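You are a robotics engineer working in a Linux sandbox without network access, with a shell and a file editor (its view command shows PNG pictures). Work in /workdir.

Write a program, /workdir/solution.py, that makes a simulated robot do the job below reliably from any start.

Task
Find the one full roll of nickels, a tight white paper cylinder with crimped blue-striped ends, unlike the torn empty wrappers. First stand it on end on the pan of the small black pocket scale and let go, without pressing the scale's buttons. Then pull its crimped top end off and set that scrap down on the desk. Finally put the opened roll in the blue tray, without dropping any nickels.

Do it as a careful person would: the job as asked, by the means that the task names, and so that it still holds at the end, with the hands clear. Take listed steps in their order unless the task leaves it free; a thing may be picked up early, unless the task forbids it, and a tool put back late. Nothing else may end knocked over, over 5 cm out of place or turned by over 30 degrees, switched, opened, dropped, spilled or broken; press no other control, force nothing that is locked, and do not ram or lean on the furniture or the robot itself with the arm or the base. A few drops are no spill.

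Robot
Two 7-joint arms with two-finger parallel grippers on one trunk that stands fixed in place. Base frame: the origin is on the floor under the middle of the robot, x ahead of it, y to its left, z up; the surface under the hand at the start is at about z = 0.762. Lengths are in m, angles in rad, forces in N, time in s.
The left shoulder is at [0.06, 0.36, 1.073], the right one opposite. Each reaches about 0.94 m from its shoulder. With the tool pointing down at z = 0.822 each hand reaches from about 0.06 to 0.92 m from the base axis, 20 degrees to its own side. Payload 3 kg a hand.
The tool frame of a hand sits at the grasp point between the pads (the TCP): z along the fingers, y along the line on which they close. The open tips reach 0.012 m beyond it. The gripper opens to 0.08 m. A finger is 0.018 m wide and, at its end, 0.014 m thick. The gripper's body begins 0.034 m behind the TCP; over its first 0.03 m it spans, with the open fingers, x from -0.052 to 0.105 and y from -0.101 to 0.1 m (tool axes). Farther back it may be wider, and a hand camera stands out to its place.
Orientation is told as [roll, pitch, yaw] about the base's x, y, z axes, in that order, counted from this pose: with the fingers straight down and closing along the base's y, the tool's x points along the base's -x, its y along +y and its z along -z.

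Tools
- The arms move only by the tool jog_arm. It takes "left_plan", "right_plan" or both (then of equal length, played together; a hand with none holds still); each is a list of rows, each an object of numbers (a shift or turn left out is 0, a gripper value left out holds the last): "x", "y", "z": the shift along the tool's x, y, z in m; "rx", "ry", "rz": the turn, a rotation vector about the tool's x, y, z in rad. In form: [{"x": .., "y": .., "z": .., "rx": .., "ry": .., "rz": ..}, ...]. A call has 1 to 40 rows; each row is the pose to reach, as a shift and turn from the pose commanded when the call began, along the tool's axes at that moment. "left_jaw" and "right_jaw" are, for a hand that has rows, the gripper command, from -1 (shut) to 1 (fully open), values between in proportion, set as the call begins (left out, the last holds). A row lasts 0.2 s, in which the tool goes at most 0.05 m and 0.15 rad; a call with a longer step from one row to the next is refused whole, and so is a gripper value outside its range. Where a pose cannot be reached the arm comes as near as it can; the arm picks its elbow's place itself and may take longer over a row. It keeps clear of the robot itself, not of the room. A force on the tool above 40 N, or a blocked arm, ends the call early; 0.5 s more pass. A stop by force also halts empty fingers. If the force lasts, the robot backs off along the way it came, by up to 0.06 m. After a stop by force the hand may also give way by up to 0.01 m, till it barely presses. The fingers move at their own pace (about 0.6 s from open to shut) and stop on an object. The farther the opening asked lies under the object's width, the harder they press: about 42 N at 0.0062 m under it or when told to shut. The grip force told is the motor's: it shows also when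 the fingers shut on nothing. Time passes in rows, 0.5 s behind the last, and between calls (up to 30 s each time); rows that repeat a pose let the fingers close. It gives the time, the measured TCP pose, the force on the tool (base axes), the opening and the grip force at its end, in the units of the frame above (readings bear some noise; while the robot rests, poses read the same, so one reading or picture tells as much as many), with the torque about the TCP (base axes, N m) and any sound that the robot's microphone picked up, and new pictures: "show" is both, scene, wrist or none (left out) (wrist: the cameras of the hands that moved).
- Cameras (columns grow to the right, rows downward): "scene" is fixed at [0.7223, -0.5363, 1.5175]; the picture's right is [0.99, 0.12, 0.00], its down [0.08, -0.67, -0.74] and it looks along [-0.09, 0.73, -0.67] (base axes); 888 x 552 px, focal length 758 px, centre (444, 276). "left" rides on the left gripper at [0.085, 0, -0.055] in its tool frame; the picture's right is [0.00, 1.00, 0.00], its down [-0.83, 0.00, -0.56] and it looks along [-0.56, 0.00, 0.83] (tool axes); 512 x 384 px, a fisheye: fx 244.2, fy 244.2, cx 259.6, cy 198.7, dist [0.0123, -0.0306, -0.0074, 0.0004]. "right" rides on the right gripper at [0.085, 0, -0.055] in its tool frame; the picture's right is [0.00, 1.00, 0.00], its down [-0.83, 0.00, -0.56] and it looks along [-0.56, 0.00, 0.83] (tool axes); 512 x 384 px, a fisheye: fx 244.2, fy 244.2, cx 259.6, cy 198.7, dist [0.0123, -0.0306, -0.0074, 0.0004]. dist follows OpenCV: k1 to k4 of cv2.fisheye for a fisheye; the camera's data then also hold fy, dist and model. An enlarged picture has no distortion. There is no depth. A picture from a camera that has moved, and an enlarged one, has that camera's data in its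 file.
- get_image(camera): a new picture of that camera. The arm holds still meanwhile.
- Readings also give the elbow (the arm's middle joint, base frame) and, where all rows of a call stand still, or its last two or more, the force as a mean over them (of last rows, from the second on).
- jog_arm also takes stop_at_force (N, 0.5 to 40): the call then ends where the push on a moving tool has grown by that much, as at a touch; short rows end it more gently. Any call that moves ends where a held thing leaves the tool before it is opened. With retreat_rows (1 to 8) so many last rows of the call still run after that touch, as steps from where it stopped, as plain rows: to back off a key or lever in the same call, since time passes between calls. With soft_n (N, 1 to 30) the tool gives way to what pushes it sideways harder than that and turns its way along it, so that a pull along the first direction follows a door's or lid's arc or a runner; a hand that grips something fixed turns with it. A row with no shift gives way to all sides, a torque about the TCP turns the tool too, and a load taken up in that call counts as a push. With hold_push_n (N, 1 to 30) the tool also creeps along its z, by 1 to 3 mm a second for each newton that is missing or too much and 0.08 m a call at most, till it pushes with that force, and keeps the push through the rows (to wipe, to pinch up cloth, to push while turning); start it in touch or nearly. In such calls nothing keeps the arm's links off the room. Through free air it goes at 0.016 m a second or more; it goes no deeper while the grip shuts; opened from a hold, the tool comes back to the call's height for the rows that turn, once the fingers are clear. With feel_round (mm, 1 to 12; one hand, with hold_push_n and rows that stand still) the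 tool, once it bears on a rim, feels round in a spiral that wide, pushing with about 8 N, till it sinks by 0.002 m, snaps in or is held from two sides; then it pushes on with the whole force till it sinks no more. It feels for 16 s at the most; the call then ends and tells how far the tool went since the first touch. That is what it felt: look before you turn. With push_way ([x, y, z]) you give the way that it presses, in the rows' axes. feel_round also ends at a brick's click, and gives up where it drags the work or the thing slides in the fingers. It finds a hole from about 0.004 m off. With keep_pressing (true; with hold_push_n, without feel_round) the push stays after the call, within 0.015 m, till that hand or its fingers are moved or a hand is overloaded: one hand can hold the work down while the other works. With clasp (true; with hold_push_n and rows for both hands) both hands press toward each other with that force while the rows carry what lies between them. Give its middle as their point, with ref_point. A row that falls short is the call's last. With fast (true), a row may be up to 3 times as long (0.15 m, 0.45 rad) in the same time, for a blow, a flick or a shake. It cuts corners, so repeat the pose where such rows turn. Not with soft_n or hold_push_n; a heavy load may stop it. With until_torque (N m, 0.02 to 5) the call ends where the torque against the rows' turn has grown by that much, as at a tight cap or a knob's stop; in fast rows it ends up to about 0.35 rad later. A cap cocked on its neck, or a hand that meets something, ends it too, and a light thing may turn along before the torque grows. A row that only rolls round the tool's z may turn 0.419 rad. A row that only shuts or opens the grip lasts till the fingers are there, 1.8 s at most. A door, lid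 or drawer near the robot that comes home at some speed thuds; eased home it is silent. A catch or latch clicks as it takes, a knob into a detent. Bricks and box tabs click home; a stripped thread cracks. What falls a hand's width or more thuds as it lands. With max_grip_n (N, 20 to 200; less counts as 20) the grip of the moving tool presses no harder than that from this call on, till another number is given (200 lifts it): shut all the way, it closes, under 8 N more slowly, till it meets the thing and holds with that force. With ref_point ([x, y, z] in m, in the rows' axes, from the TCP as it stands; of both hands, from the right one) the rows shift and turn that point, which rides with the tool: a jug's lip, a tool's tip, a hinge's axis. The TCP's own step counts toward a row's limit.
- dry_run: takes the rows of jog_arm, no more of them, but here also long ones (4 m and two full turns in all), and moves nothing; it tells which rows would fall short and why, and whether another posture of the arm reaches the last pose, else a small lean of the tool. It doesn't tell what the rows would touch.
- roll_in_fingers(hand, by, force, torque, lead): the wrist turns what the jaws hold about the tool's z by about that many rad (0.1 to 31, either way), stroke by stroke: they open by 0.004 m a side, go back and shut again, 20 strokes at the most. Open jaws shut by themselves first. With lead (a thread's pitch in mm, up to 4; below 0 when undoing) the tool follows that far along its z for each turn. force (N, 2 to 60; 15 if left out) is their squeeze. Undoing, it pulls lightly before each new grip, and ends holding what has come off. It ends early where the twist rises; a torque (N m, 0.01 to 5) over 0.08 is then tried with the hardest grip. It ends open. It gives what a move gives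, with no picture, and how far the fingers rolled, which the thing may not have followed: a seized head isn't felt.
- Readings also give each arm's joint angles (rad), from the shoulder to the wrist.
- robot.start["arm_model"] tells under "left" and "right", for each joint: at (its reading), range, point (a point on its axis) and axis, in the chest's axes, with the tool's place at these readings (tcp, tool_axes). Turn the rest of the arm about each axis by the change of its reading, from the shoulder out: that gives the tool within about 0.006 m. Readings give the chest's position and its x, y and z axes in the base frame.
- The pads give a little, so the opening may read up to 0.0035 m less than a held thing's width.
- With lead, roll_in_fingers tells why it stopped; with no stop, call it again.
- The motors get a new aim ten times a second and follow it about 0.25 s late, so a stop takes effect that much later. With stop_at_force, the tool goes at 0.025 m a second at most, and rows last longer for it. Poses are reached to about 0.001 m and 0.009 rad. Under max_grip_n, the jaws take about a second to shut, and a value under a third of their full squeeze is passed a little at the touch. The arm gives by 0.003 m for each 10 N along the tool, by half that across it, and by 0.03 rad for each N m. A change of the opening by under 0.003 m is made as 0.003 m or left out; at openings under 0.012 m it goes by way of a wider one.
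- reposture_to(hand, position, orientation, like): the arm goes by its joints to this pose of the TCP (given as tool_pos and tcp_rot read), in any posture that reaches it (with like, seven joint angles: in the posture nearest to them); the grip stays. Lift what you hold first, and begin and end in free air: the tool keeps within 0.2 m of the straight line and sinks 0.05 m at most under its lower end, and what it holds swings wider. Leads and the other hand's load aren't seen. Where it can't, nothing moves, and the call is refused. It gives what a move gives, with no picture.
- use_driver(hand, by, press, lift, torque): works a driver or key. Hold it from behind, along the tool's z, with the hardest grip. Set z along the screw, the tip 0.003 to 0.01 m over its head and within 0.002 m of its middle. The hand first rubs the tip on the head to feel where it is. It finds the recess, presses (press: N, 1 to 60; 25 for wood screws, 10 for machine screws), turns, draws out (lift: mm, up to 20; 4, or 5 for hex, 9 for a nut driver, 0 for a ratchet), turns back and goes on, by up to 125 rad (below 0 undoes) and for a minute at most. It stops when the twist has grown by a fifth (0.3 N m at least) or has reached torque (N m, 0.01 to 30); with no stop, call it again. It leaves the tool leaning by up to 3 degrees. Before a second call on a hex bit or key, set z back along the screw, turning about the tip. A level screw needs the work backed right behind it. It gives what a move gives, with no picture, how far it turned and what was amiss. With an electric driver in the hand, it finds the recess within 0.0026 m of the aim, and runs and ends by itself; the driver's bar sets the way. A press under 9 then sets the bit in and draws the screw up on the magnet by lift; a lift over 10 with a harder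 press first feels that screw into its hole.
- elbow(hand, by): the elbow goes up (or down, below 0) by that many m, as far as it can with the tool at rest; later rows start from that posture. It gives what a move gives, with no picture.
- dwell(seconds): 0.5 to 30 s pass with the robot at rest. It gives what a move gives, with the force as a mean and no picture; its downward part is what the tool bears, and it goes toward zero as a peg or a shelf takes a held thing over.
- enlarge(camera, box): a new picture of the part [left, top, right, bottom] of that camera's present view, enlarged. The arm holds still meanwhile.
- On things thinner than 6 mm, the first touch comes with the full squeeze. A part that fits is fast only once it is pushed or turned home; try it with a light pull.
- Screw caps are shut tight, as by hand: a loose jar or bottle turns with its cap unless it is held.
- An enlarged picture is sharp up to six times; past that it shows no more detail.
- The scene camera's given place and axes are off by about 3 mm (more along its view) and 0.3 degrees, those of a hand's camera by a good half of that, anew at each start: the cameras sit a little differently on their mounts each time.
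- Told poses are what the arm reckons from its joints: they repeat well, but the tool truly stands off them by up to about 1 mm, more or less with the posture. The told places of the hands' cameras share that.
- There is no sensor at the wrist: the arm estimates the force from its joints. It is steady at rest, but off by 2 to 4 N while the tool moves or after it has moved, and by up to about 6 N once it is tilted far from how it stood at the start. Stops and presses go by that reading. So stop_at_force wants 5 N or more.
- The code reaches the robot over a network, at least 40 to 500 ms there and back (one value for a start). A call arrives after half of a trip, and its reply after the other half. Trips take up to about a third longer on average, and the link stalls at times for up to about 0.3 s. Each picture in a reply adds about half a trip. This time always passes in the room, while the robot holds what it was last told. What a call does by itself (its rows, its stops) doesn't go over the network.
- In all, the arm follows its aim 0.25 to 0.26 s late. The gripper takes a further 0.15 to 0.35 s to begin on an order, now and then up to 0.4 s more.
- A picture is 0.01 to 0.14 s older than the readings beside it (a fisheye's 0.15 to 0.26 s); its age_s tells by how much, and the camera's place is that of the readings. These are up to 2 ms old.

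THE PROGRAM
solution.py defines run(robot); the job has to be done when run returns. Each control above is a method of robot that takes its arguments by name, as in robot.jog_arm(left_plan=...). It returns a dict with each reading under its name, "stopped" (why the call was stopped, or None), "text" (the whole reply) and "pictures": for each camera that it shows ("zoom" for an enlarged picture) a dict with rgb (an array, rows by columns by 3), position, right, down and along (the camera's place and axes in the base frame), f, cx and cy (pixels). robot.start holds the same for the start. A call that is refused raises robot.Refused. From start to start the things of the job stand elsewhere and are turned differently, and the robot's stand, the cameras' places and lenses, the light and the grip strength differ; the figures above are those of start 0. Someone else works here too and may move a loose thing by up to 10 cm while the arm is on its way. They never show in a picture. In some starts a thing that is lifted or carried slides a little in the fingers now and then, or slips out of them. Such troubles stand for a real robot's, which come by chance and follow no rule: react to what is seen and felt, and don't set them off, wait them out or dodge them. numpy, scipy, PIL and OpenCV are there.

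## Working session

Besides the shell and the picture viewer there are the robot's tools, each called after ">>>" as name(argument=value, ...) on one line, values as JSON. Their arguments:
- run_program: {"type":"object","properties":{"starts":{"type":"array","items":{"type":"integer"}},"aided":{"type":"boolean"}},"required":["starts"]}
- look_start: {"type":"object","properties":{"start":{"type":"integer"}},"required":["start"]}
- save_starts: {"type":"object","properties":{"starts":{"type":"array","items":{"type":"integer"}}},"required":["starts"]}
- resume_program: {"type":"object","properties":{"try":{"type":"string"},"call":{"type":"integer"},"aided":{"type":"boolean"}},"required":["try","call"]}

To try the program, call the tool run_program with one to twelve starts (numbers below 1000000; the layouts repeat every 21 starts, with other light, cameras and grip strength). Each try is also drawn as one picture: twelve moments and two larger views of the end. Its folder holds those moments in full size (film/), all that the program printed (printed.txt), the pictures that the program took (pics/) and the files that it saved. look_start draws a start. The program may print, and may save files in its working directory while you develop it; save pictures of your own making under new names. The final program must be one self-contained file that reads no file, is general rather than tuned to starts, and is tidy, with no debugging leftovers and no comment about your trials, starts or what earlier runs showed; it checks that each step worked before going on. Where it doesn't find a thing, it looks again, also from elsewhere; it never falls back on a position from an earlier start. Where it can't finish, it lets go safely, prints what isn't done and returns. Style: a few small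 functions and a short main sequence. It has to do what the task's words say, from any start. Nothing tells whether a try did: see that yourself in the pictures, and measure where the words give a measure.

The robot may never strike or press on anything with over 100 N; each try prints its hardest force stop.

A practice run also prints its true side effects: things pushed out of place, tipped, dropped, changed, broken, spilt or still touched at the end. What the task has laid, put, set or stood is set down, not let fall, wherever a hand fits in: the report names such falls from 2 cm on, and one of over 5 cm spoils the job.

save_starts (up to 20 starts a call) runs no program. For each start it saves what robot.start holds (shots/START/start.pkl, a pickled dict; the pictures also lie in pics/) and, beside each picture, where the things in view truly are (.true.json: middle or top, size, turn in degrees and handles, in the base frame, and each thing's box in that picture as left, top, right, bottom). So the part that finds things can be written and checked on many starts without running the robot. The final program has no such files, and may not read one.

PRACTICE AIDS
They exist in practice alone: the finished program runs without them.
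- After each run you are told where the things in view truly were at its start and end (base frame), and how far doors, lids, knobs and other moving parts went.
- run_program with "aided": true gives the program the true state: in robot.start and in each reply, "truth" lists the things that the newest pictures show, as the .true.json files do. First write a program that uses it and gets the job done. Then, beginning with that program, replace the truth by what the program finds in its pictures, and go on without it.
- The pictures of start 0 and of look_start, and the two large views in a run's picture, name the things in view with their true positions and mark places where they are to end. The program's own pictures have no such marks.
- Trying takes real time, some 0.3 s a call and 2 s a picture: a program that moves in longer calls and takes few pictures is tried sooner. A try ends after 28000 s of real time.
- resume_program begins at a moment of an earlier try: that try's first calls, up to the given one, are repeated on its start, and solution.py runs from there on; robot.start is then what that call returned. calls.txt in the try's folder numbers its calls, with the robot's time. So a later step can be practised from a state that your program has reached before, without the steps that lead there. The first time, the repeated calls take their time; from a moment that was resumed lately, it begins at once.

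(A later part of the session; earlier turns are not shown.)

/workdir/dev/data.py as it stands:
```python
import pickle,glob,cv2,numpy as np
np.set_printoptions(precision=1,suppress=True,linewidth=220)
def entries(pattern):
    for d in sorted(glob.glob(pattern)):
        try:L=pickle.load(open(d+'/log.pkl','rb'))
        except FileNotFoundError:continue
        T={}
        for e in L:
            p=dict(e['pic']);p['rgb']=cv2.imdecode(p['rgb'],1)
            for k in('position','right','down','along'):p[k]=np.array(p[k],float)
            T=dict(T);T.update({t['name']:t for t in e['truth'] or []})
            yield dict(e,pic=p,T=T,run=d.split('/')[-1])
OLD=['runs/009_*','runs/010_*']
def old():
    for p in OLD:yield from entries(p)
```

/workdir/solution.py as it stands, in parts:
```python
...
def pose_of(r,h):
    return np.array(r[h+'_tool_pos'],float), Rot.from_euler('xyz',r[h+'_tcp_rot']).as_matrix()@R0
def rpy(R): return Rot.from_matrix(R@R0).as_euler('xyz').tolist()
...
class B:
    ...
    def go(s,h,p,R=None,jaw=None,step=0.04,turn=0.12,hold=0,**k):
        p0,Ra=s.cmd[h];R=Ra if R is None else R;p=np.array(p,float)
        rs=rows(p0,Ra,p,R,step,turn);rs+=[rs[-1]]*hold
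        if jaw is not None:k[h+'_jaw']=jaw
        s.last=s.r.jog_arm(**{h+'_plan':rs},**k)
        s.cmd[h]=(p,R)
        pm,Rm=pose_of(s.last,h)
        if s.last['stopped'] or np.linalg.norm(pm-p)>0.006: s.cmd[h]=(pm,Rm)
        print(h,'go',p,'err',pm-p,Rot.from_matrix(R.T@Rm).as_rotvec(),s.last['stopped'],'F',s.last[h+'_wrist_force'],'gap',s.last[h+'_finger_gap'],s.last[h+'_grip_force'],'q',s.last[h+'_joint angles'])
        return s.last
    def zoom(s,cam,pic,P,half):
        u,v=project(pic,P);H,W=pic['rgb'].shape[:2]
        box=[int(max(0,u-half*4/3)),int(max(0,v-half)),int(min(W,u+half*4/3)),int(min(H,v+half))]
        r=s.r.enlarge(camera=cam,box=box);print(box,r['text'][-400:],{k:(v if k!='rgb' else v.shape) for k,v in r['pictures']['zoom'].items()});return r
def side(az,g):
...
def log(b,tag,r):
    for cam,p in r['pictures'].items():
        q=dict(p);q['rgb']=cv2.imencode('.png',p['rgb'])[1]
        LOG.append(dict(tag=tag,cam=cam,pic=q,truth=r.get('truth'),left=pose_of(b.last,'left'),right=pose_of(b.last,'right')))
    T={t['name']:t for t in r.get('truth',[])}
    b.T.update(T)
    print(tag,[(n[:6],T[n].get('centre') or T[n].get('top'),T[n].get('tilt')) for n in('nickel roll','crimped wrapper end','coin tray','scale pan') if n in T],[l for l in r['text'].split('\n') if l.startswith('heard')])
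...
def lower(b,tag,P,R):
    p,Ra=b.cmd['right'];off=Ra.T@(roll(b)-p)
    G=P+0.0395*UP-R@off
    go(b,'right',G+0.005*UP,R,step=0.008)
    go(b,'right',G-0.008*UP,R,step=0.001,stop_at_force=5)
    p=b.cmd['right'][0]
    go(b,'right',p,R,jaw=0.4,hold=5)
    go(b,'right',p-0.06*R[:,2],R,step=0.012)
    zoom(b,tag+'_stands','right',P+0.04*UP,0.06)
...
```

View /workdir/dev/m.png

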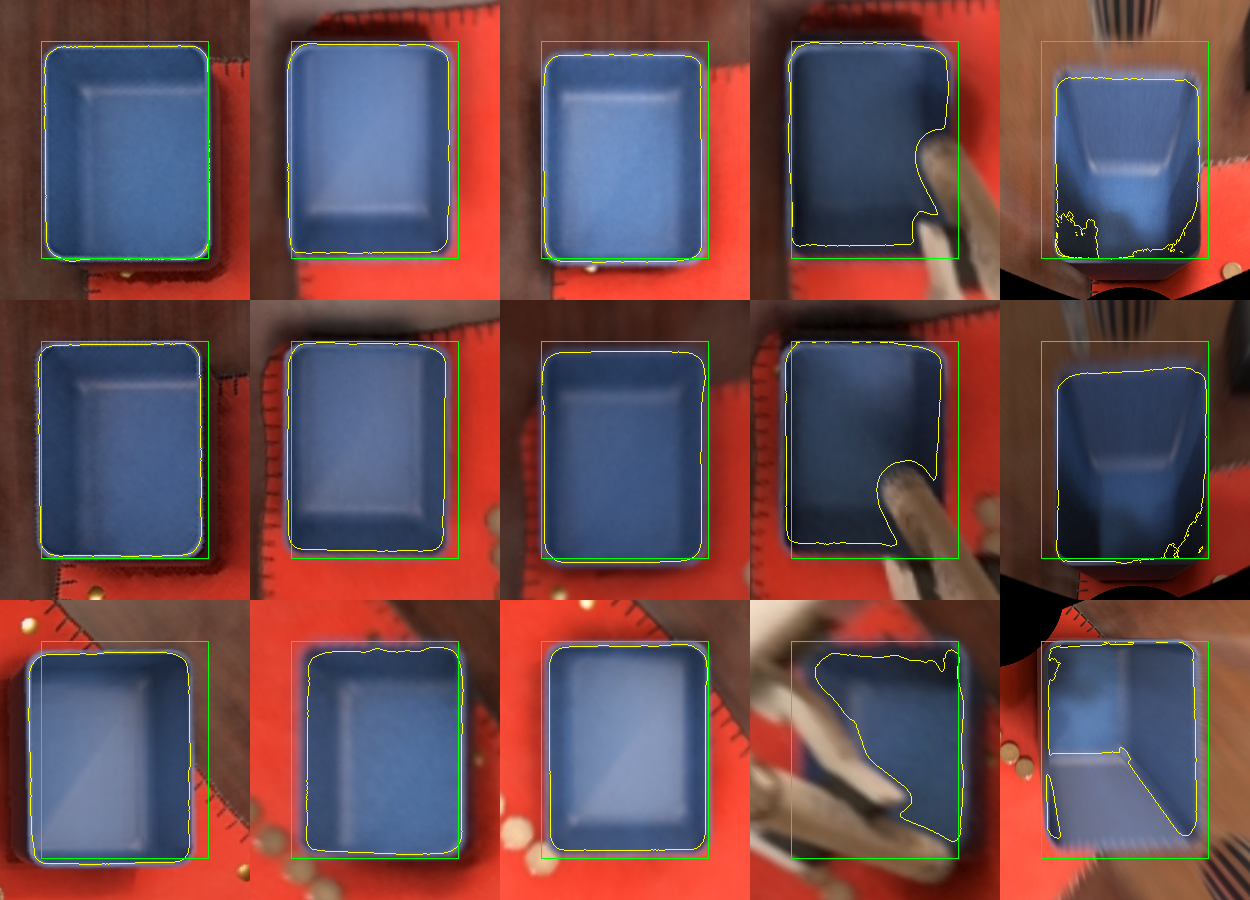

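```bash
cd /workdir && cat > dev/main.py <<'E'
"""Weigh a roll of nickels, pull its crimped end off and stand it in the blue tray.

The right hand holds the roll upright throughout; the left hand looks on and pulls the end off.
A roll is six numbers: its centre and the unit vector to its top. A place is (x, y, yaw).
"""
import cv2
import numpy as np
from scipy.spatial.transform import Rotation

HANDS = ('left', 'right')
LEFT, UP = np.array([0.0, 1.0, 0.0]), np.array([0.0, 0.0, 1.0])
RIGHT_SHOULDER = np.array([0.06, -0.36])
DESK, TRAY_FLOOR, TRAY_RIM, PAN = 0.762, 0.767, 0.790, 0.780
RADIUS, LENGTH, BAND, STRIPES = 0.0114, 0.0794, 0.005, 18
BUTTON = (-0.072, 0.028)  # the scale's green button, from the middle of its pan
STANDPOINTS = {'left': ((0.50, 0.30, 72), (0.46, 0.16, 88), (0.58, 0.16, 72), (0.44, 0.34, 88)),
               'right': ((0.50, -0.18, 72), (0.46, -0.10, 88), (0.62, -0.10, 72), (0.60, -0.32, 72))}
TRIES = 5
RANDOM = np.random.default_rng(0)


class Setback(Exception):
    """A step did not work and may be tried again."""


# ---------------------------------------------------------------- geometry

def unit(v):
    return v / np.maximum(np.linalg.norm(v, axis=-1, keepdims=True), 1e-9)


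def apart(a, b):
    return np.linalg.norm(a[:2] - b[:2])


def heading(azimuth):
    return np.array([np.cos(np.radians(azimuth)), np.sin(np.radians(azimuth)), 0.0])


def outward(point):
    """Azimuth in degrees from the right shoulder to a point."""
    x, y = point[:2] - RIGHT_SHOULDER
    return np.degrees(np.arctan2(y, x))


def pointing(azimuth, pitch):
    """Tool axes for fingers that point `pitch` degrees below level, with the camera underneath."""
    cos, sin = np.cos(np.radians(pitch)), np.sin(np.radians(pitch))
    x, z = -sin * heading(azimuth) - cos * UP, cos * heading(azimuth) - sin * UP
    return np.c_[x, np.cross(z, x), z]


def foot_of(roll):
    return roll[:3] - roll[3:] * LENGTH / 2


def lean_of(roll):
    return np.degrees(np.arccos(np.clip(roll[5], -1, 1)))


def grid(xs, ys, z):
    return np.stack(np.broadcast_arrays(xs[:, None], ys, z), -1)


def placed(places, points):
    """Points given in a flat thing's own frame, for each of its places."""
    points = np.asarray(points)
    flat = places[:, :1] + 1j * places[:, 1:2] + np.exp(1j * places[:, 2:]) * (points[:, 0] + 1j * points[:, 1])
    return np.stack(np.broadcast_arrays(flat.real, flat.imag, points[:, 2]), -1)


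def border(half_x, half_y, z):
    return [(half_x * a, half_y * b, z)
            for s in np.linspace(-0.8, 0.8, 6) for a, b in ((s, -1), (s, 1), (-1, s), (1, s))]


# ---------------------------------------------------------------- the robot

class Bot:
    """The robot in base-frame terms, with what is known of the roll and the tray."""

    def __init__(self, robot):
        self.robot, self.reply = robot, robot.start
        self.aim = {hand: self.pose(hand) for hand in HANDS}
        self.views = {name: (picture, self.aim.get(name)) for name, picture in robot.start['pictures'].items()}
        self.heard = ''
        self.grip = None  # the roll in the right tool's frame
        self.standing = None  # the roll where it was last seen standing
        self.tray = None

    def pose(self, hand):
        axes = Rotation.from_euler('xyz', self.reply[hand + '_tcp_rot']).as_matrix() @ np.diag([-1.0, 1.0, -1.0])
        return np.array(self.reply[hand + '_tool_pos']), axes

    def holds(self, hand):
        return self.reply[hand + '_grip_force'] > 8 and 0.015 < self.reply[hand + '_finger_gap'] < 0.028

    def move(self, hand, position, axes=None, step=0.035, pause=0, jaw=None, stop=None):
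        """Go straight to a pose, and tell whether the hand got there."""
        origin, frame = self.aim[hand]
        axes = frame if axes is None else axes
        shift, turn = frame.T @ (position - origin), Rotation.from_matrix(frame.T @ axes).as_rotvec()
        count = int(min(max(np.linalg.norm(shift) / step, np.linalg.norm(turn) / 0.09) + 1, 40 - pause))
        rows = [dict(zip(('x', 'y', 'z', 'rx', 'ry', 'rz'), (np.r_[shift, turn] * min(k / count, 1)).tolist()))
                for k in range(1, count + pause + 1)]
        options = {hand + '_plan': rows, hand + '_jaw': jaw, 'stop_at_force': stop}
        self.reply = self.robot.jog_arm(**{key: value for key, value in options.items() if value is not None})
        self.heard += ''.join(line for line in self.reply['text'].splitlines() if line.startswith('heard'))
        arrived = not self.reply['stopped'] and np.linalg.norm(self.pose(hand)[0] - position) < 0.006
        self.aim[hand] = (np.array(position, float), axes) if arrived else self.pose(hand)
        return arrived

    def shift(self, hand, by, **options):
        return self.move(hand, self.aim[hand][0] + by, **options)

    def jaws(self, hand, opening):
        self.shift(hand, 0, jaw=opening, pause=5)

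    def look(self, camera):
        return prepared(self.robot.get_image(camera=camera)['pictures'][camera])

    def camera(self, name):
        """A camera's data at the present pose, without taking a picture."""
        picture, then = self.views[name]
        if then is None:
            return picture
        position, axes = self.pose(name)
        turn = axes @ then[1].T
        return dict(picture, position=position + turn @ (picture['position'] - then[0]),
                    **{key: turn @ picture[key] for key in ('right', 'down', 'along')})

    def zoom(self, name, point, radius):
        """An enlarged picture of a ball round a point, or None if that is out of view."""
        camera = self.camera(name)
        size = np.array(camera['rgb'].shape[1::-1])
        middle = np.ravel(pixels(camera, point[None]))
        half = camera['f'] * np.arctan(radius / np.linalg.norm(point - camera['position']))
        if (middle < 0).any() or (middle > size).any():
            return None
        box = np.r_[np.maximum(middle - half, 0), np.minimum(middle + half, size)].astype(int).tolist()
        return prepared(self.robot.enlarge(camera=name, box=box)['pictures']['zoom'])

    def held(self):
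        position, axes = self.pose('right')
        return np.r_[position + axes @ self.grip[:3], axes @ self.grip[3:]]

    def note_held(self, roll):
        """Remember how the roll sits in the right hand; the pads centre it sideways."""
        position, axes = self.pose('right')
        self.grip = np.r_[(roll[:3] - position) @ axes * [1, 0, 1], unit(roll[3:] @ axes * [1, 0, 1])]


# ---------------------------------------------------------------- seeing

def prepared(picture):
    return dict(picture, log=np.log(cv2.GaussianBlur(np.float32(picture['rgb']), (0, 0), 0.7) + 10))


def pixels(picture, points):
    """Where points show in a picture; those behind the gripper's body or fingers fall far outside."""
    axes = np.float32([picture['right'], picture['down'], picture['along']])
    x, y, z = np.moveaxis(np.float32(points - picture['position']) @ axes.T, -1, 0)
    if picture.get('model') == 'fisheye':
        off_axis = np.maximum(np.hypot(x, y), 1e-9)
        angle = np.minimum(np.arctan2(off_axis, z), 1.4)
        scale = angle * np.polyval(np.float32([*picture['dist'][::-1], 1]), angle ** 2) / off_axis
    else:
        scale = 1 / np.maximum(z, 1e-4)
    hidden = (y > 0.78 * z) | (y > 0.25 * z) & (y < 0.55 * z) & picture.get('between_fingers', False)
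    scale = picture['f'] * np.where(hidden, 1e4, scale)
    return np.float32(picture['cx'] + x * scale), np.float32(picture['cy'] + y * scale)


def colours(picture, points):
    """Logarithmic colours at a table of points, NaN where they are out of sight."""
    return cv2.remap(picture['log'], *pixels(picture, points), cv2.INTER_LINEAR, borderValue=(np.nan,) * 3)


def soft(contrast, scale):
    return np.nan_to_num(np.tanh(contrast / scale))


def blue(seen):
    return np.clip(np.nan_to_num(seen[..., 2] - seen[..., 0] - 0.1) / 0.25, 0, 1)


def green(seen):
    return np.clip(np.nan_to_num(seen[..., 1] - np.maximum(seen[..., 0], seen[..., 2])) / 0.12, 0, 1)


def climb(score, start, spread, rounds):
    """Maximise score(guesses, tolerance) by the cross-entropy method, with a shrinking tolerance."""
    mean, cover = start, np.diag(np.square(spread))
    for k in range(rounds):
        guesses = RANDOM.multivariate_normal(mean, cover, 400, method='eigh')
        scores = score(guesses, 0.003 * 0.8 ** k)
        best = guesses[np.argsort(-scores)[:30]]
        mean, cover = best.mean(0), 0.8 * np.cov(best.T) + 0.3 * cover
    return mean, scores.max()


def on_roll(picture, rolls, along, across, front):
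    """Colours at points along each roll's axis, across it and toward the camera."""
    centres, axes = rolls[:, :3], unit(rolls[:, 3:])
    side = unit(np.cross(axes, picture['position'] - centres))
    local = np.stack(np.broadcast_arrays(along[:, None], across, front), -1)
    points = centres[:, None] + local.reshape(-1, 3) @ np.stack([axes, side, np.cross(side, axes)], 1)
    return colours(picture, points).reshape(len(rolls), *local.shape)


def roll_outline(picture, rolls, margin):
    """How sharply both long sides stand out, and how mottled the paper and the ground beside it are."""
    across = np.array([-RADIUS - margin, RADIUS + margin, -RADIUS + margin, RADIUS - margin])
    seen = on_roll(picture, rolls, np.linspace(-0.036, 0.036, 16), across, 0)
    outside, inside = seen[:, :, :2], seen[:, :, 2:]
    sharp = np.sqrt(soft(np.linalg.norm(outside - inside, axis=-1), 0.6).mean(1).prod(1))
    mottled = sum(np.linalg.norm(part.std((1, 2)), axis=-1) for part in (outside[:, :8], inside[:, 3:-3]))
    return sharp, np.tanh(np.nan_to_num(mottled, nan=9) / 0.8)


def roll_bands(picture, rolls, margin):
    """How purely striped the foot and the top are, and how much darker than the paper between."""
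    turn = np.linspace(-2.5, 2.5, 20, endpoint=False) * 2 * np.pi / STRIPES
    inset = np.array([BAND / 2, BAND - min(margin, 0.002), BAND + margin, 0.014])
    along = np.r_[inset - LENGTH / 2, LENGTH / 2 - inset]
    rings = on_roll(picture, rolls, along, RADIUS * np.sin(turn), RADIUS * np.cos(turn))[..., 0].reshape(-1, 2, 4, 20)
    purity = np.nan_to_num(np.abs(rings @ np.exp(1j * STRIPES * turn)) / 10 / (np.sqrt(2) * rings.std(-1) + 0.05))
    level = rings.mean(-1)
    return purity[..., :3] @ [0.5, 0.5, -0.5], soft(level[..., 3] - level[..., 0], 0.3).mean(1)


def fit_roll(picture, guess, ends, shift=0.006, lean=0.07):
    """The roll near a guess, or None unless it shows its outline and so many striped ends."""
    finest = 1.3 * np.linalg.norm(guess[:3] - picture['position']) / picture['f']

    def score(rolls, tolerance):
        margin = max(tolerance, finest)
        stripes, dark = roll_bands(picture, rolls, margin)
        sharp = roll_outline(picture, rolls, margin)[0]
        return sharp + np.maximum(stripes, 0.3).mean(1) + 0.5 * dark * (tolerance > 0.0015)

    for widen in (1, 0.5, 2):
        roll = climb(score, guess, np.repeat([shift * widen, lean], 3), 18)[0]
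        roll = np.r_[roll[:3], unit(roll[3:])]
        stripes = roll_bands(picture, roll[None], finest)[0][0]
        if stripes[:ends].min() > 0.42 and roll_outline(picture, roll[None], finest + 0.0003)[0][0] > 0.28:
            return roll
    return None


def close_look(bot, camera, guess, ends=2, between_fingers=False, **freedom):
    picture = bot.zoom(camera, guess[:3], 0.06)
    return picture and fit_roll(dict(picture, between_fingers=between_fingers), guess, ends, **freedom)


def spot_roll(bot, camera, ends):
    """Search the desk for a plain standing cylinder, and prove it by its stripes in a close look."""
    picture = bot.look(camera)
    centres = grid(np.arange(0.35, 1.0, 0.003), np.arange(-0.55, 0.55, 0.003), DESK + LENGTH / 2).reshape(-1, 3)
    rolls = np.c_[centres, np.tile(UP, (len(centres), 1))]
    scores = np.concatenate([np.subtract(*roll_outline(picture, part, 0.004)) for part in np.array_split(rolls, 20)])
    for _ in range(4):
        guess = rolls[scores.argmax()]
        roll = close_look(bot, camera, guess, ends)
        if roll is not None:
            sight = roll[:3] - picture['position']
            return np.r_[roll[:3] + sight * (guess[2] - roll[2]) / sight[2], roll[3:]]
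        scores[np.linalg.norm(centres - guess[:3], axis=1) < 0.025] = -np.inf
    return None


def tray_score(picture, places, tolerance):
    inside, outside, floor = (blue(colours(picture, placed(places, border(0.063 + grow, 0.048 + grow, TRAY_RIM))))
                              for grow in (-0.003 - tolerance, 0.003 + tolerance, -0.025))
    return 0.8 * (inside * (1 - outside)).mean(1) + 0.2 * floor.mean(1)


def scale_score(picture, places, tolerance):
    """A green button, a bright display and a square pan that is brighter than the case round it."""
    def seen(points):
        return colours(picture, placed(places, points))

    button = green(seen([(BUTTON[0] + a, BUTTON[1] + b, 0.775) for a in (-0.003, 0.003) for b in (-0.004, 0.004)]))
    display, before, behind = (seen([(a, b, 0.774) for b in (-0.015, 0, 0.015)])[..., 1] for a in (-0.054, -0.064, -0.044))
    pan, case = (seen(border(half, half, PAN))[..., 1] for half in (0.032 - tolerance, 0.036))
    marks = button, soft(display - np.maximum(before, behind), 0.3), soft(pan - case, 0.3)
    return sum(mark.mean(1) for mark in marks) / 3


def fit_flat(picture, score, colour, mark, least):
    """The place of a flat thing that shows a colour at a mark of its own, or None."""
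    points = grid(np.arange(0.3, 1.0, 0.002), np.arange(-0.55, 0.55, 0.002), PAN)
    spots = points[cv2.blur(colour(colours(picture, points)), (3, 3)) > 0.5]
    if not len(spots):
        return None
    places = np.c_[RANDOM.choice(spots, 20000)[:, :2], RANDOM.uniform(-np.pi, np.pi, 20000)]
    places[:, :2] = placed(places, [(-mark[0], -mark[1], 0)])[:, 0, :2]
    start = places[score(picture, places, 0.004).argmax()]
    place, best = climb(lambda guesses, tolerance: score(picture, guesses, tolerance), start, [0.004, 0.004, 0.08], 8)
    return place if best > least else None


def spot_tray(bot, camera):
    return fit_flat(bot.look(camera), tray_score, blue, (0, 0), 0.6)


def spot_scale(bot, camera):
    return fit_flat(bot.look(camera), scale_score, green, BUTTON, 0.7)


def spot_bare_desk(bot, camera):
    """A point of bare wood to the left of the held roll, with room for the hand behind it."""
    roll = bot.held()
    points = grid(np.arange(0.36, 0.74, 0.004), np.arange(-0.3, 0.56, 0.004), DESK)
    seen = colours(bot.look(camera), points)
    edges = cv2.morphologyEx(seen, cv2.MORPH_GRADIENT, np.ones((3, 3))).max(-1)
    covered = (seen[..., 0] - seen[..., 1] > 0.8) | (blue(seen) > 0.5) | np.isnan(seen[..., 0])
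    clutter = np.uint8(covered | (edges > 0.45))
    free = cv2.dilate(clutter, np.ones((48, 21)).T, anchor=(12, 10)) == 0
    free &= (points[..., 1] > roll[1] + 0.13) & (points[..., 1] < 0.36) & (np.abs(points[..., 0] - 0.55) < 0.12)
    if not free.any():
        return None
    return points[free][np.linalg.norm(points[free] - [0.5, 0.2, DESK], axis=1).argmin()]


def find(bot, hand, spot, what):
    """Look for a thing from one standpoint after another."""
    for x, y, pitch in STANDPOINTS[hand]:
        bot.move(hand, np.array([x, y, 1.04]), pointing(0, pitch))
        for camera in (hand, 'scene'):
            found = spot(bot, camera)
            if found is not None:
                return found
    raise Setback(f'the {what} was not found')


# ---------------------------------------------------------------- handling

def release(bot, hand):
    """Open the fingers and draw them back along their length."""
    bot.jaws(hand, 0.4)
    bot.shift(hand, -0.06 * bot.aim[hand][1][:, 2], step=0.012)


def touch_down(bot, hand, position, axes):
    """Lower the load gently until it meets something near the given pose; tell whether it did."""
    bot.move(hand, position + 0.007 * UP, axes, step=0.008)
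    for _ in range(3):
        bot.move(hand, position - 0.010 * UP, axes, step=0.001, stop=5)
        if bot.reply['stopped'] and bot.pose(hand)[0][2] < position[2] + 0.004:
            break
    return bool(bot.reply['stopped']) and bot.holds(hand)


def reach_round(bot, roll, pitch, height, ends):
    """Bring the open fingers round the standing roll, looking at it anew on the way."""
    azimuth = outward(roll)
    axes = pointing(azimuth, pitch)
    for back in (0.13, 0.06, 0):
        grip = foot_of(roll) + height * roll[3:] - 0.006 * heading(azimuth)
        if not bot.move('right', grip - back * axes[:, 2], axes, step=0.035 if back else 0.015, jaw=0.5):
            raise Setback('the roll is out of reach')
        seen = close_look(bot, 'right', roll, ends if back else 1)
        if seen is None or (not back and apart(seen, roll) > 0.008):
            raise Setback('the roll is no longer where it was')
        if back:
            roll = seen if lean_of(seen) > 2.5 else np.r_[seen[:3], UP]
    return roll


def hold_roll(bot, pitch, height, ends=2):
    """Have the roll in the right hand, gripped so high above its foot."""
    if bot.holds('right'):
        return
    roll, bot.standing = bot.standing, None
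    if roll is None:
        roll = find(bot, 'right', lambda bot, camera: spot_roll(bot, camera, ends), 'roll')
    roll = reach_round(bot, roll, pitch, height, ends)
    bot.jaws('right', -1)
    bot.note_held(roll)
    bot.shift('right', 0.035 * UP, step=0.012)
    check_grip(bot)


def check_grip(bot):
    """Make sure that the roll is still held, and take note if it has slid in the fingers."""
    roll = bot.held()
    seen = close_look(bot, 'right', roll, 1, between_fingers=True, lean=0.1) if bot.holds('right') else None
    if seen is None:
        raise Setback('the roll is not in the fingers')
    turned = np.linalg.norm(seen[3:] - roll[3:]) > 0.12
    if turned or abs(foot_of(seen)[2] - foot_of(roll)[2]) > 0.002:
        axis = seen[3:] if turned else roll[3:]
        bot.note_held(np.r_[foot_of(seen) + axis * LENGTH / 2, axis])


def upright_pose(bot, place, level, azimuth):
    """The right hand's pose that has the held roll upright with its foot at a place and level."""
    pitch = np.degrees(np.arctan2(-bot.grip[5], -bot.grip[3]))
    axes = pointing(azimuth, np.clip(pitch, 40, 65))
    return np.r_[place[:2], level] - axes @ foot_of(bot.grip), axes


def hover(bot, place, level, azimuth, look_again):
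    """Carry the roll over a place, until a fresh look agrees that the place is still there."""
    for _ in range(TRIES):
        arrived = bot.move('right', *upright_pose(bot, place, level, azimuth(place)), step=0.018)
        check_grip(bot)
        if not arrived:
            raise Setback('the way is blocked or out of reach')
        aimed, place = place, look_again(bot)
        if apart(place, aimed) < 0.015:
            return place
    raise Setback('the place keeps changing')


def scale_again(bot):
    place = spot_scale(bot, 'right')
    return find(bot, 'left', spot_scale, 'scale') if place is None else place


def tray_again(bot):
    bot.move('left', foot_of(bot.held()) + 0.14 * LEFT + 0.17 * UP, pointing(-90, 60))
    bot.tray = spot_tray(bot, 'left')
    if bot.tray is None:
        bot.tray = find(bot, 'left', spot_tray, 'tray')
    return bot.tray


def hover_over_tray(bot):
    if bot.tray is None:
        bot.tray = find(bot, 'left', spot_tray, 'tray')
    return hover(bot, bot.tray, TRAY_RIM + 0.012, lambda place: 90, tray_again)


def stand_down(bot, place, level, azimuth, ends):
    """Stand the held roll at a place, let go of it, and see that it stays upright there."""
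    if not touch_down(bot, 'right', *upright_pose(bot, place, level, azimuth)):
        bot.shift('right', 0.04 * UP, step=0.012)
        raise Setback('the roll met no ground')
    roll = bot.held()
    release(bot, 'right')
    roll = close_look(bot, 'right', roll, ends)
    if roll is None or lean_of(roll) > 10:
        raise Setback('the roll did not stay standing')
    bot.standing = roll
    return roll


def pinch_top(bot):
    """Shut the left fingers on the roll's crimped top, as both hands' cameras place it."""
    axes = pointing(-90, 43)
    bot.move('left', foot_of(bot.held()) + 0.07 * LEFT + 0.11 * UP, axes, jaw=0.2)
    by_left = close_look(bot, 'left', bot.held())
    by_right = None if by_left is None else close_look(bot, 'right', by_left, 1, between_fingers=True, lean=0)
    if by_right is None:
        raise Setback('the top of the roll cannot be made out')
    bot.note_held((by_left + by_right) / 2)
    roll = bot.held()
    if lean_of(roll) > 5 or not 0.040 < bot.pose('right')[0][2] - foot_of(roll)[2] < 0.054:
        return False
    pinch = roll[:3] + (LENGTH / 2 + 0.001) * roll[3:] + 0.006 * LEFT
    bot.move('left', pinch + 0.03 * LEFT, step=0.015)
    if bot.move('left', pinch, step=0.005, stop=8):
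        bot.jaws('left', -1)
    return True


def step_back(bot):
    """Take empty hands clear of the things on the desk."""
    for hand in HANDS:
        if not bot.holds(hand) and bot.aim[hand][0][2] < 0.9:
            release(bot, hand)
            bot.shift(hand, 0.06 * UP)


# ---------------------------------------------------------------- the job

def stand_on_scale(bot):
    pan = find(bot, 'left', spot_scale, 'scale')
    if not bot.holds('right'):
        bot.tray = find(bot, 'right', spot_tray, 'tray')
    hold_roll(bot, pitch=50, height=0.053)
    pan = hover(bot, pan, PAN + 0.03, outward, scale_again)
    roll = stand_down(bot, pan, PAN - 0.002, outward(pan), ends=2)
    if apart(roll, scale_again(bot)) > 0.02:
        raise Setback('the roll is not on the pan')


def pull_end_off(bot):
    hold_roll(bot, pitch=43, height=0.046)
    hover_over_tray(bot)
    if not pinch_top(bot):
        stand_on_scale(bot)
        raise Setback('the roll needs a fresh grip')
    pinch, bot.heard = bot.aim['left'][0], ''
    if bot.holds('left'):
        bot.shift('left', 0.021 * bot.held()[3:], step=0.001, stop=22)
    if 'pop' not in bot.heard:
        if bot.holds('left'):
            bot.move('left', pinch, step=0.005, stop=8)
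        release(bot, 'left')
        raise Setback('the end did not come off')
    bot.shift('left', -0.05 * bot.aim['left'][1][:, 2], step=0.008)


def set_scrap_down(bot):
    spot = find(bot, 'left', spot_bare_desk, 'bare desk')
    axes = pointing(-90, 60)
    bot.move('left', spot + 0.12 * UP, axes)
    bot.move('left', spot + 0.04 * UP, axes, step=0.02)
    if not touch_down(bot, 'left', spot + 0.018 * UP, axes):
        raise Setback('the scrap did not reach the desk')
    release(bot, 'left')


def stand_in_tray(bot):
    hold_roll(bot, pitch=43, height=0.046, ends=1)
    tray = hover_over_tray(bot)
    roll = stand_down(bot, tray, TRAY_FLOOR, 90, ends=1)
    bot.shift('right', 0.1 * UP, step=0.02)
    if apart(roll, tray_again(bot)) > 0.03:
        raise Setback('the roll is not in the tray')


def attempt(bot, step):
    """Try a step a few times; return None once it has worked, else the last reason why not."""
    for _ in range(TRIES):
        try:
            return step(bot)
        except (Setback, bot.robot.Refused) as setback:
            reason = str(setback)
            step_back(bot)
    return reason


def let_go(bot):
    """Lower whatever is still held until it rests, and leave it there."""
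    for hand in HANDS:
        if bot.holds(hand):
            bot.move(hand, np.r_[bot.aim[hand][0][:2], DESK], step=0.005, stop=6)
            release(bot, hand)


def run(robot):
    bot = Bot(robot)
    steps = [stand_on_scale, pull_end_off, set_scrap_down, stand_in_tray]
    for done, step in enumerate(steps):
        reason = attempt(bot, step)
        if reason:
            let_go(bot)
            print('Not done:', ', '.join(rest.__name__.replace('_', ' ') for rest in steps[done:]), '-', reason)
            return
    print('Done, but something was heard to fall.' if 'thud' in bot.heard else 'Done.')
E
cat > dev/tail.py <<'E'


# ---- dev logging
import pickle as _pk, sys as _sys, traceback as _tb, inspect as _ins
np.set_printoptions(precision=4, suppress=True, linewidth=220)
_LOG = []
_OUT = None
def _p(*a): print(*a, file=_OUT)
class _Proxy:
    def __init__(s, r):
        s._r = r; s.start = r.start; s.Refused = r.Refused; s.last = r.start; s.n = 0; s.T = {}
        s._log('start', r.start)
    def _log(s, tag, r):
        for cam, p in r['pictures'].items():
            q = dict(p); q['rgb'] = cv2.imencode('.png', p['rgb'])[1]
            ps = {h: (np.array(s.last[h+'_tool_pos']), Rotation.from_euler('xyz', s.last[h+'_tcp_rot']).as_matrix() @ np.diag([-1., 1, -1])) for h in HANDS}
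            _LOG.append(dict(tag=tag, cam=cam, pic=q, truth=r.get('truth'), n=s.n, **ps))
        T = {t['name']: t for t in r.get('truth') or []}; s.T.update(T)
        return [(n[:7], T[n].get('centre') or T[n].get('top'), T[n].get('tilt')) for n in ('nickel roll', 'crimped wrapper end', 'coin tray', 'scale pan') if n in T]
    def __getattr__(s, name):
        def call(**k):
            st = [f.function for f in _ins.stack(0) if f.function not in ('call', 'move', 'shift', 'look', 'zoom', 'attempt', 'run', '_run', '<lambda>', 'close_look')]
            st = st[:st.index('<module>')] if '<module>' in st else st
            st = [f for f in st if f in globals() or f == 'jaws']
            tag = '.'.join(st[::-1])
            r = getattr(s._r, name)(**k); s.n += 1
            if name == 'jog_arm':
                s.last = r; h = 'left' if 'left_plan' in k else 'right'
                _p(s.n, r['time'], tag, h, r[h+'_tool_pos'], 'gap', r[h+'_finger_gap'], r[h+'_grip_force'], 'F', r['left_wrist_force'], r['right_wrist_force'], r['stopped'] or '', [l for l in r['text'].split('\n') if l.startswith('heard')] or '')
            elif 'pictures' in r:
                _p(s.n, '   pic', tag, k.get('camera'), s._log(tag + ':' + k.get('camera', ''), r))
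            return r
        return call
def _wrap(name):
    f = globals()[name]
    def g(*a, **k):
        r = f(*a, **k); _p('      ->', name, r); return r
    globals()[name] = g
for _n in ('fit_roll', 'fit_flat', 'spot_bare_desk'): _wrap(_n)
def _sb(self, *a):
    Exception.__init__(self, *a); _p('SETBACK', *a); print('setback', *a)
Setback.__init__ = _sb
_run = run
def run(robot):
    global _OUT
    _OUT = open('out.txt', 'w', buffering=1)
    try: _run(_Proxy(robot))
    finally: _pk.dump(_LOG, open('log.pkl', 'wb'))
E
python3 - <<'E'
s=open('/workdir/dev/main.py').read()
s=s.replace("""    bot.shift('left', -0.05 * bot.aim['left'][1][:, 2], step=0.008)
""","""    bot.shift('left', -0.05 * bot.aim['left'][1][:, 2], step=0.008)
""")
open('/workdir/dev/main.py','w').write(s)
E
cat > /tmp/h.py <<'E'
import sys,time;sys.path.insert(0,'dev')
from data import *
from main import *
from collections import defaultdict
out=defaultdict(list)
class FB:
    def look(s,c):return s.p
    def held(s):return s.h
for e in old():
    if e['cam']!='zoom' and e['tag'] in('survey','pan_above','tray','tray_above'):
        p=prepared(e['pic']);T=e['T'];k=(e['tag'],e['cam'])
        c=np.array(T['coin tray']['centre'])
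        q=fit_flat(p,tray_score,blue,(0,0),0)
        out[k].append('-' if q is None else '%d/%d'%(100*tray_score(p,q[None],0.0006)[0],1000*np.linalg.norm(q[:2]-c[:2])))
        if e['tag']=='survey' and e['cam']!='right':
            b=FB();b.p=p;b.h=np.r_[c,0,0,1];q=spot_bare_desk(b,'')
            out['bare',e['cam']].append('-' if q is None else '%d,%d'%(q[0]*1000,q[1]*1000))
for k in sorted(out):print(k,' '.join(out[k]))
E
python3 /tmp/h.py; cat dev/main.py dev/tail.py > solution.py
```

```text
('bare', 'left') 500,200 500,200 480,200 500,200 500,200 500,200 500,200 500,200 500,200 488,200 500,200 500,200 484,200 492,200
('bare', 'scene') 620,200 476,200 500,200 484,200 484,200 488,200 484,200 480,200 492,200 500,200 484,200 500,200 488,200 488,200
('pan_above', 'left') 99/9 78/10 96/5 72/10 91/11 99/4 100/6 98/10 86/10 100/1 97/5 99/5 99/5 95/11
('pan_above', 'right') - - - - - - - - - - - - - -
('survey', 'left') 100/3 99/7 99/3 99/5 100/6 99/2 100/4 99/3 99/7 99/2 99/2 99/2 100/4 99/5
('survey', 'right') 100/2 100/2 99/2 96/1 97/5 100/4 100/4 100/3 98/0 99/2 99/6 100/4 98/4 99/3
('survey', 'scene') 90/4 100/6 99/7 98/6 99/2 99/4 100/1 99/2 98/9 100/12 99/7 92/6 99/6 99/5
('tray', 'left') 80/5 57/6 58/3 25/7 55/10 86/4 86/6 86/8 54/7 100/0 49/4 88/4 64/6 52/8
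('tray', 'right') 72/3 5/84 42/64 - - 96/3 62/4 80/4 12/64 99/2 56/2 93/2 53/2 54/0
('tray', 'scene') 29/26 86/6 51/8 98/5 92/2 65/3 53/5 61/3 82/9 96/11 12/45 83/3 62/5 14/62
('tray_above', 'right') 77/6 82/8 76/4 78/6 88/6 92/2 55/19 63/8 75/5 92/1 83/5 99/4 62/12 58/6
```

>>> run_program(starts=[15], aided=true)

```text
start 15: the program ran to its end; ended at 111 s after 83 calls; force stops 0; side effects: none; picture: runs/015_start15/film.png
truly, at the start (base frame, m): nickel roll middle [0.873, -0.057, 0.803], turned -90.0 degrees; scale pan top [0.75, 0.17, 0.78], turned -90.0 degrees; coin tray middle [0.553, -0.07, 0.776], turned 4.0 degrees; scale power button middle [0.678, 0.198, 0.775], slid to -0.0 (shut 0.0, open 0.002); focus ring middle [0.788, 0.34, 0.896], turned to 0.0 degrees (shut 0.0, open 180.0); scale tare button middle [0.678, 0.142, 0.775], slid to -0.0 (shut 0.0, open 0.002); nickel middle [0.651, -0.187, 0.763], turned -10.0 degrees; nickel middle [0.649, -0.163, 0.763], turned -5.0 degrees; nickel middle [0.648, -0.251, 0.763], turned -90.0 degrees; nickel middle [0.648, -0.136, 0.763], turned -12.0 degrees; nickel middle [0.646, -0.11, 0.763], turned -20.0 degrees; nickel middle [0.644, -0.086, 0.763], turned -15.0 degrees; nickel middle [0.65, -0.31, 0.763], turned -80.0 degrees; pocket scale middle [0.73, 0.17, 0.767], turned -90.0 degrees; scale pan middle [0.75, 0.17, 0.779], slid to 0.0 (shut 0.0, open 0.003); coin microscope middle [0.8, 0.34, 0.896], turned -90.0 degrees
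truly, at the end (base frame, m): nickel roll middle [0.552, -0.056, 0.807], turned -27.0 degrees; scale pan top [0.75, 0.17, 0.78], turned -90.0 degrees; coin tray middle [0.553, -0.07, 0.776], turned 4.0 degrees; crimped wrapper end middle [0.552, -0.056, 0.846], turned -26.0 degrees; nickel middle [0.646, -0.11, 0.763], turned -20.0 degrees; nickel middle [0.644, -0.086, 0.763], turned -15.0 degrees; nickel middle [0.648, -0.136, 0.763], turned -12.0 degrees; nickel middle [0.649, -0.163, 0.763], turned -5.0 degrees; nickel middle [0.651, -0.187, 0.763], turned -10.0 degrees; nickel middle [0.648, -0.251, 0.763], turned -90.0 degrees; nickel middle [0.65, -0.31, 0.763], turned -80.0 degrees; scale tare button middle [0.678, 0.142, 0.775], slid to -0.0 (shut 0.0, open 0.002); large loupe lens middle [0.734, -0.287, 0.771], turned to -145.0 degrees (shut 0.0, open -170.0); folding loupe middle [0.72, -0.319, 0.771], turned -90.0 degrees; scale power button middle [0.678, 0.198, 0.775], slid to -0.0 (shut 0.0, open 0.002); small loupe lens middle [0.713, -0.328, 0.771], turned to -0.0 degrees (shut 0.0, open -170.0)
truly, parts that move: scale power button slides from 0 (shut) to 2 (open) mm: -0 at the start, -0 to -0 on the way, -0 at the end; focus ring turns from 0 (shut) to 180 (open) degrees: 0 at the start, 0 to 0 on the way, 0 at the end; scale tare button slides from 0 (shut) to 2 (open) mm: -0 at the start, -0 to -0 on the way, -0 at the end; scale pan slides from 0 (shut) to 3 (open) mm: 0 at the start, 0 to 2.7 on the way, 0 at the end; coin case lid turns from 0 (shut) to 105 (open) degrees: -0 at the start, -0 to -0 on the way, -0 at the end; microscope power button slides from 0 (shut) to 2 (open) mm: -0 at the start, -0 to -0 on the way, -0 at the end;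 large loupe lens turns from 0 (shut) to -170 (open) degrees: -145 at the start, -145 to -145 on the way, -145 at the end; small loupe lens turns from 0 (shut) to -170 (open) degrees: -0 at the start, -0 to -0 on the way, -0 at the end
setback the end did not come off
setback the way is blocked or out of reach
setback the end did not come off
setback the end did not come off
setback the way is blocked or out of reach
Not done: pull end off, set scrap down, stand in tray - the way is blocked or out of reach
```

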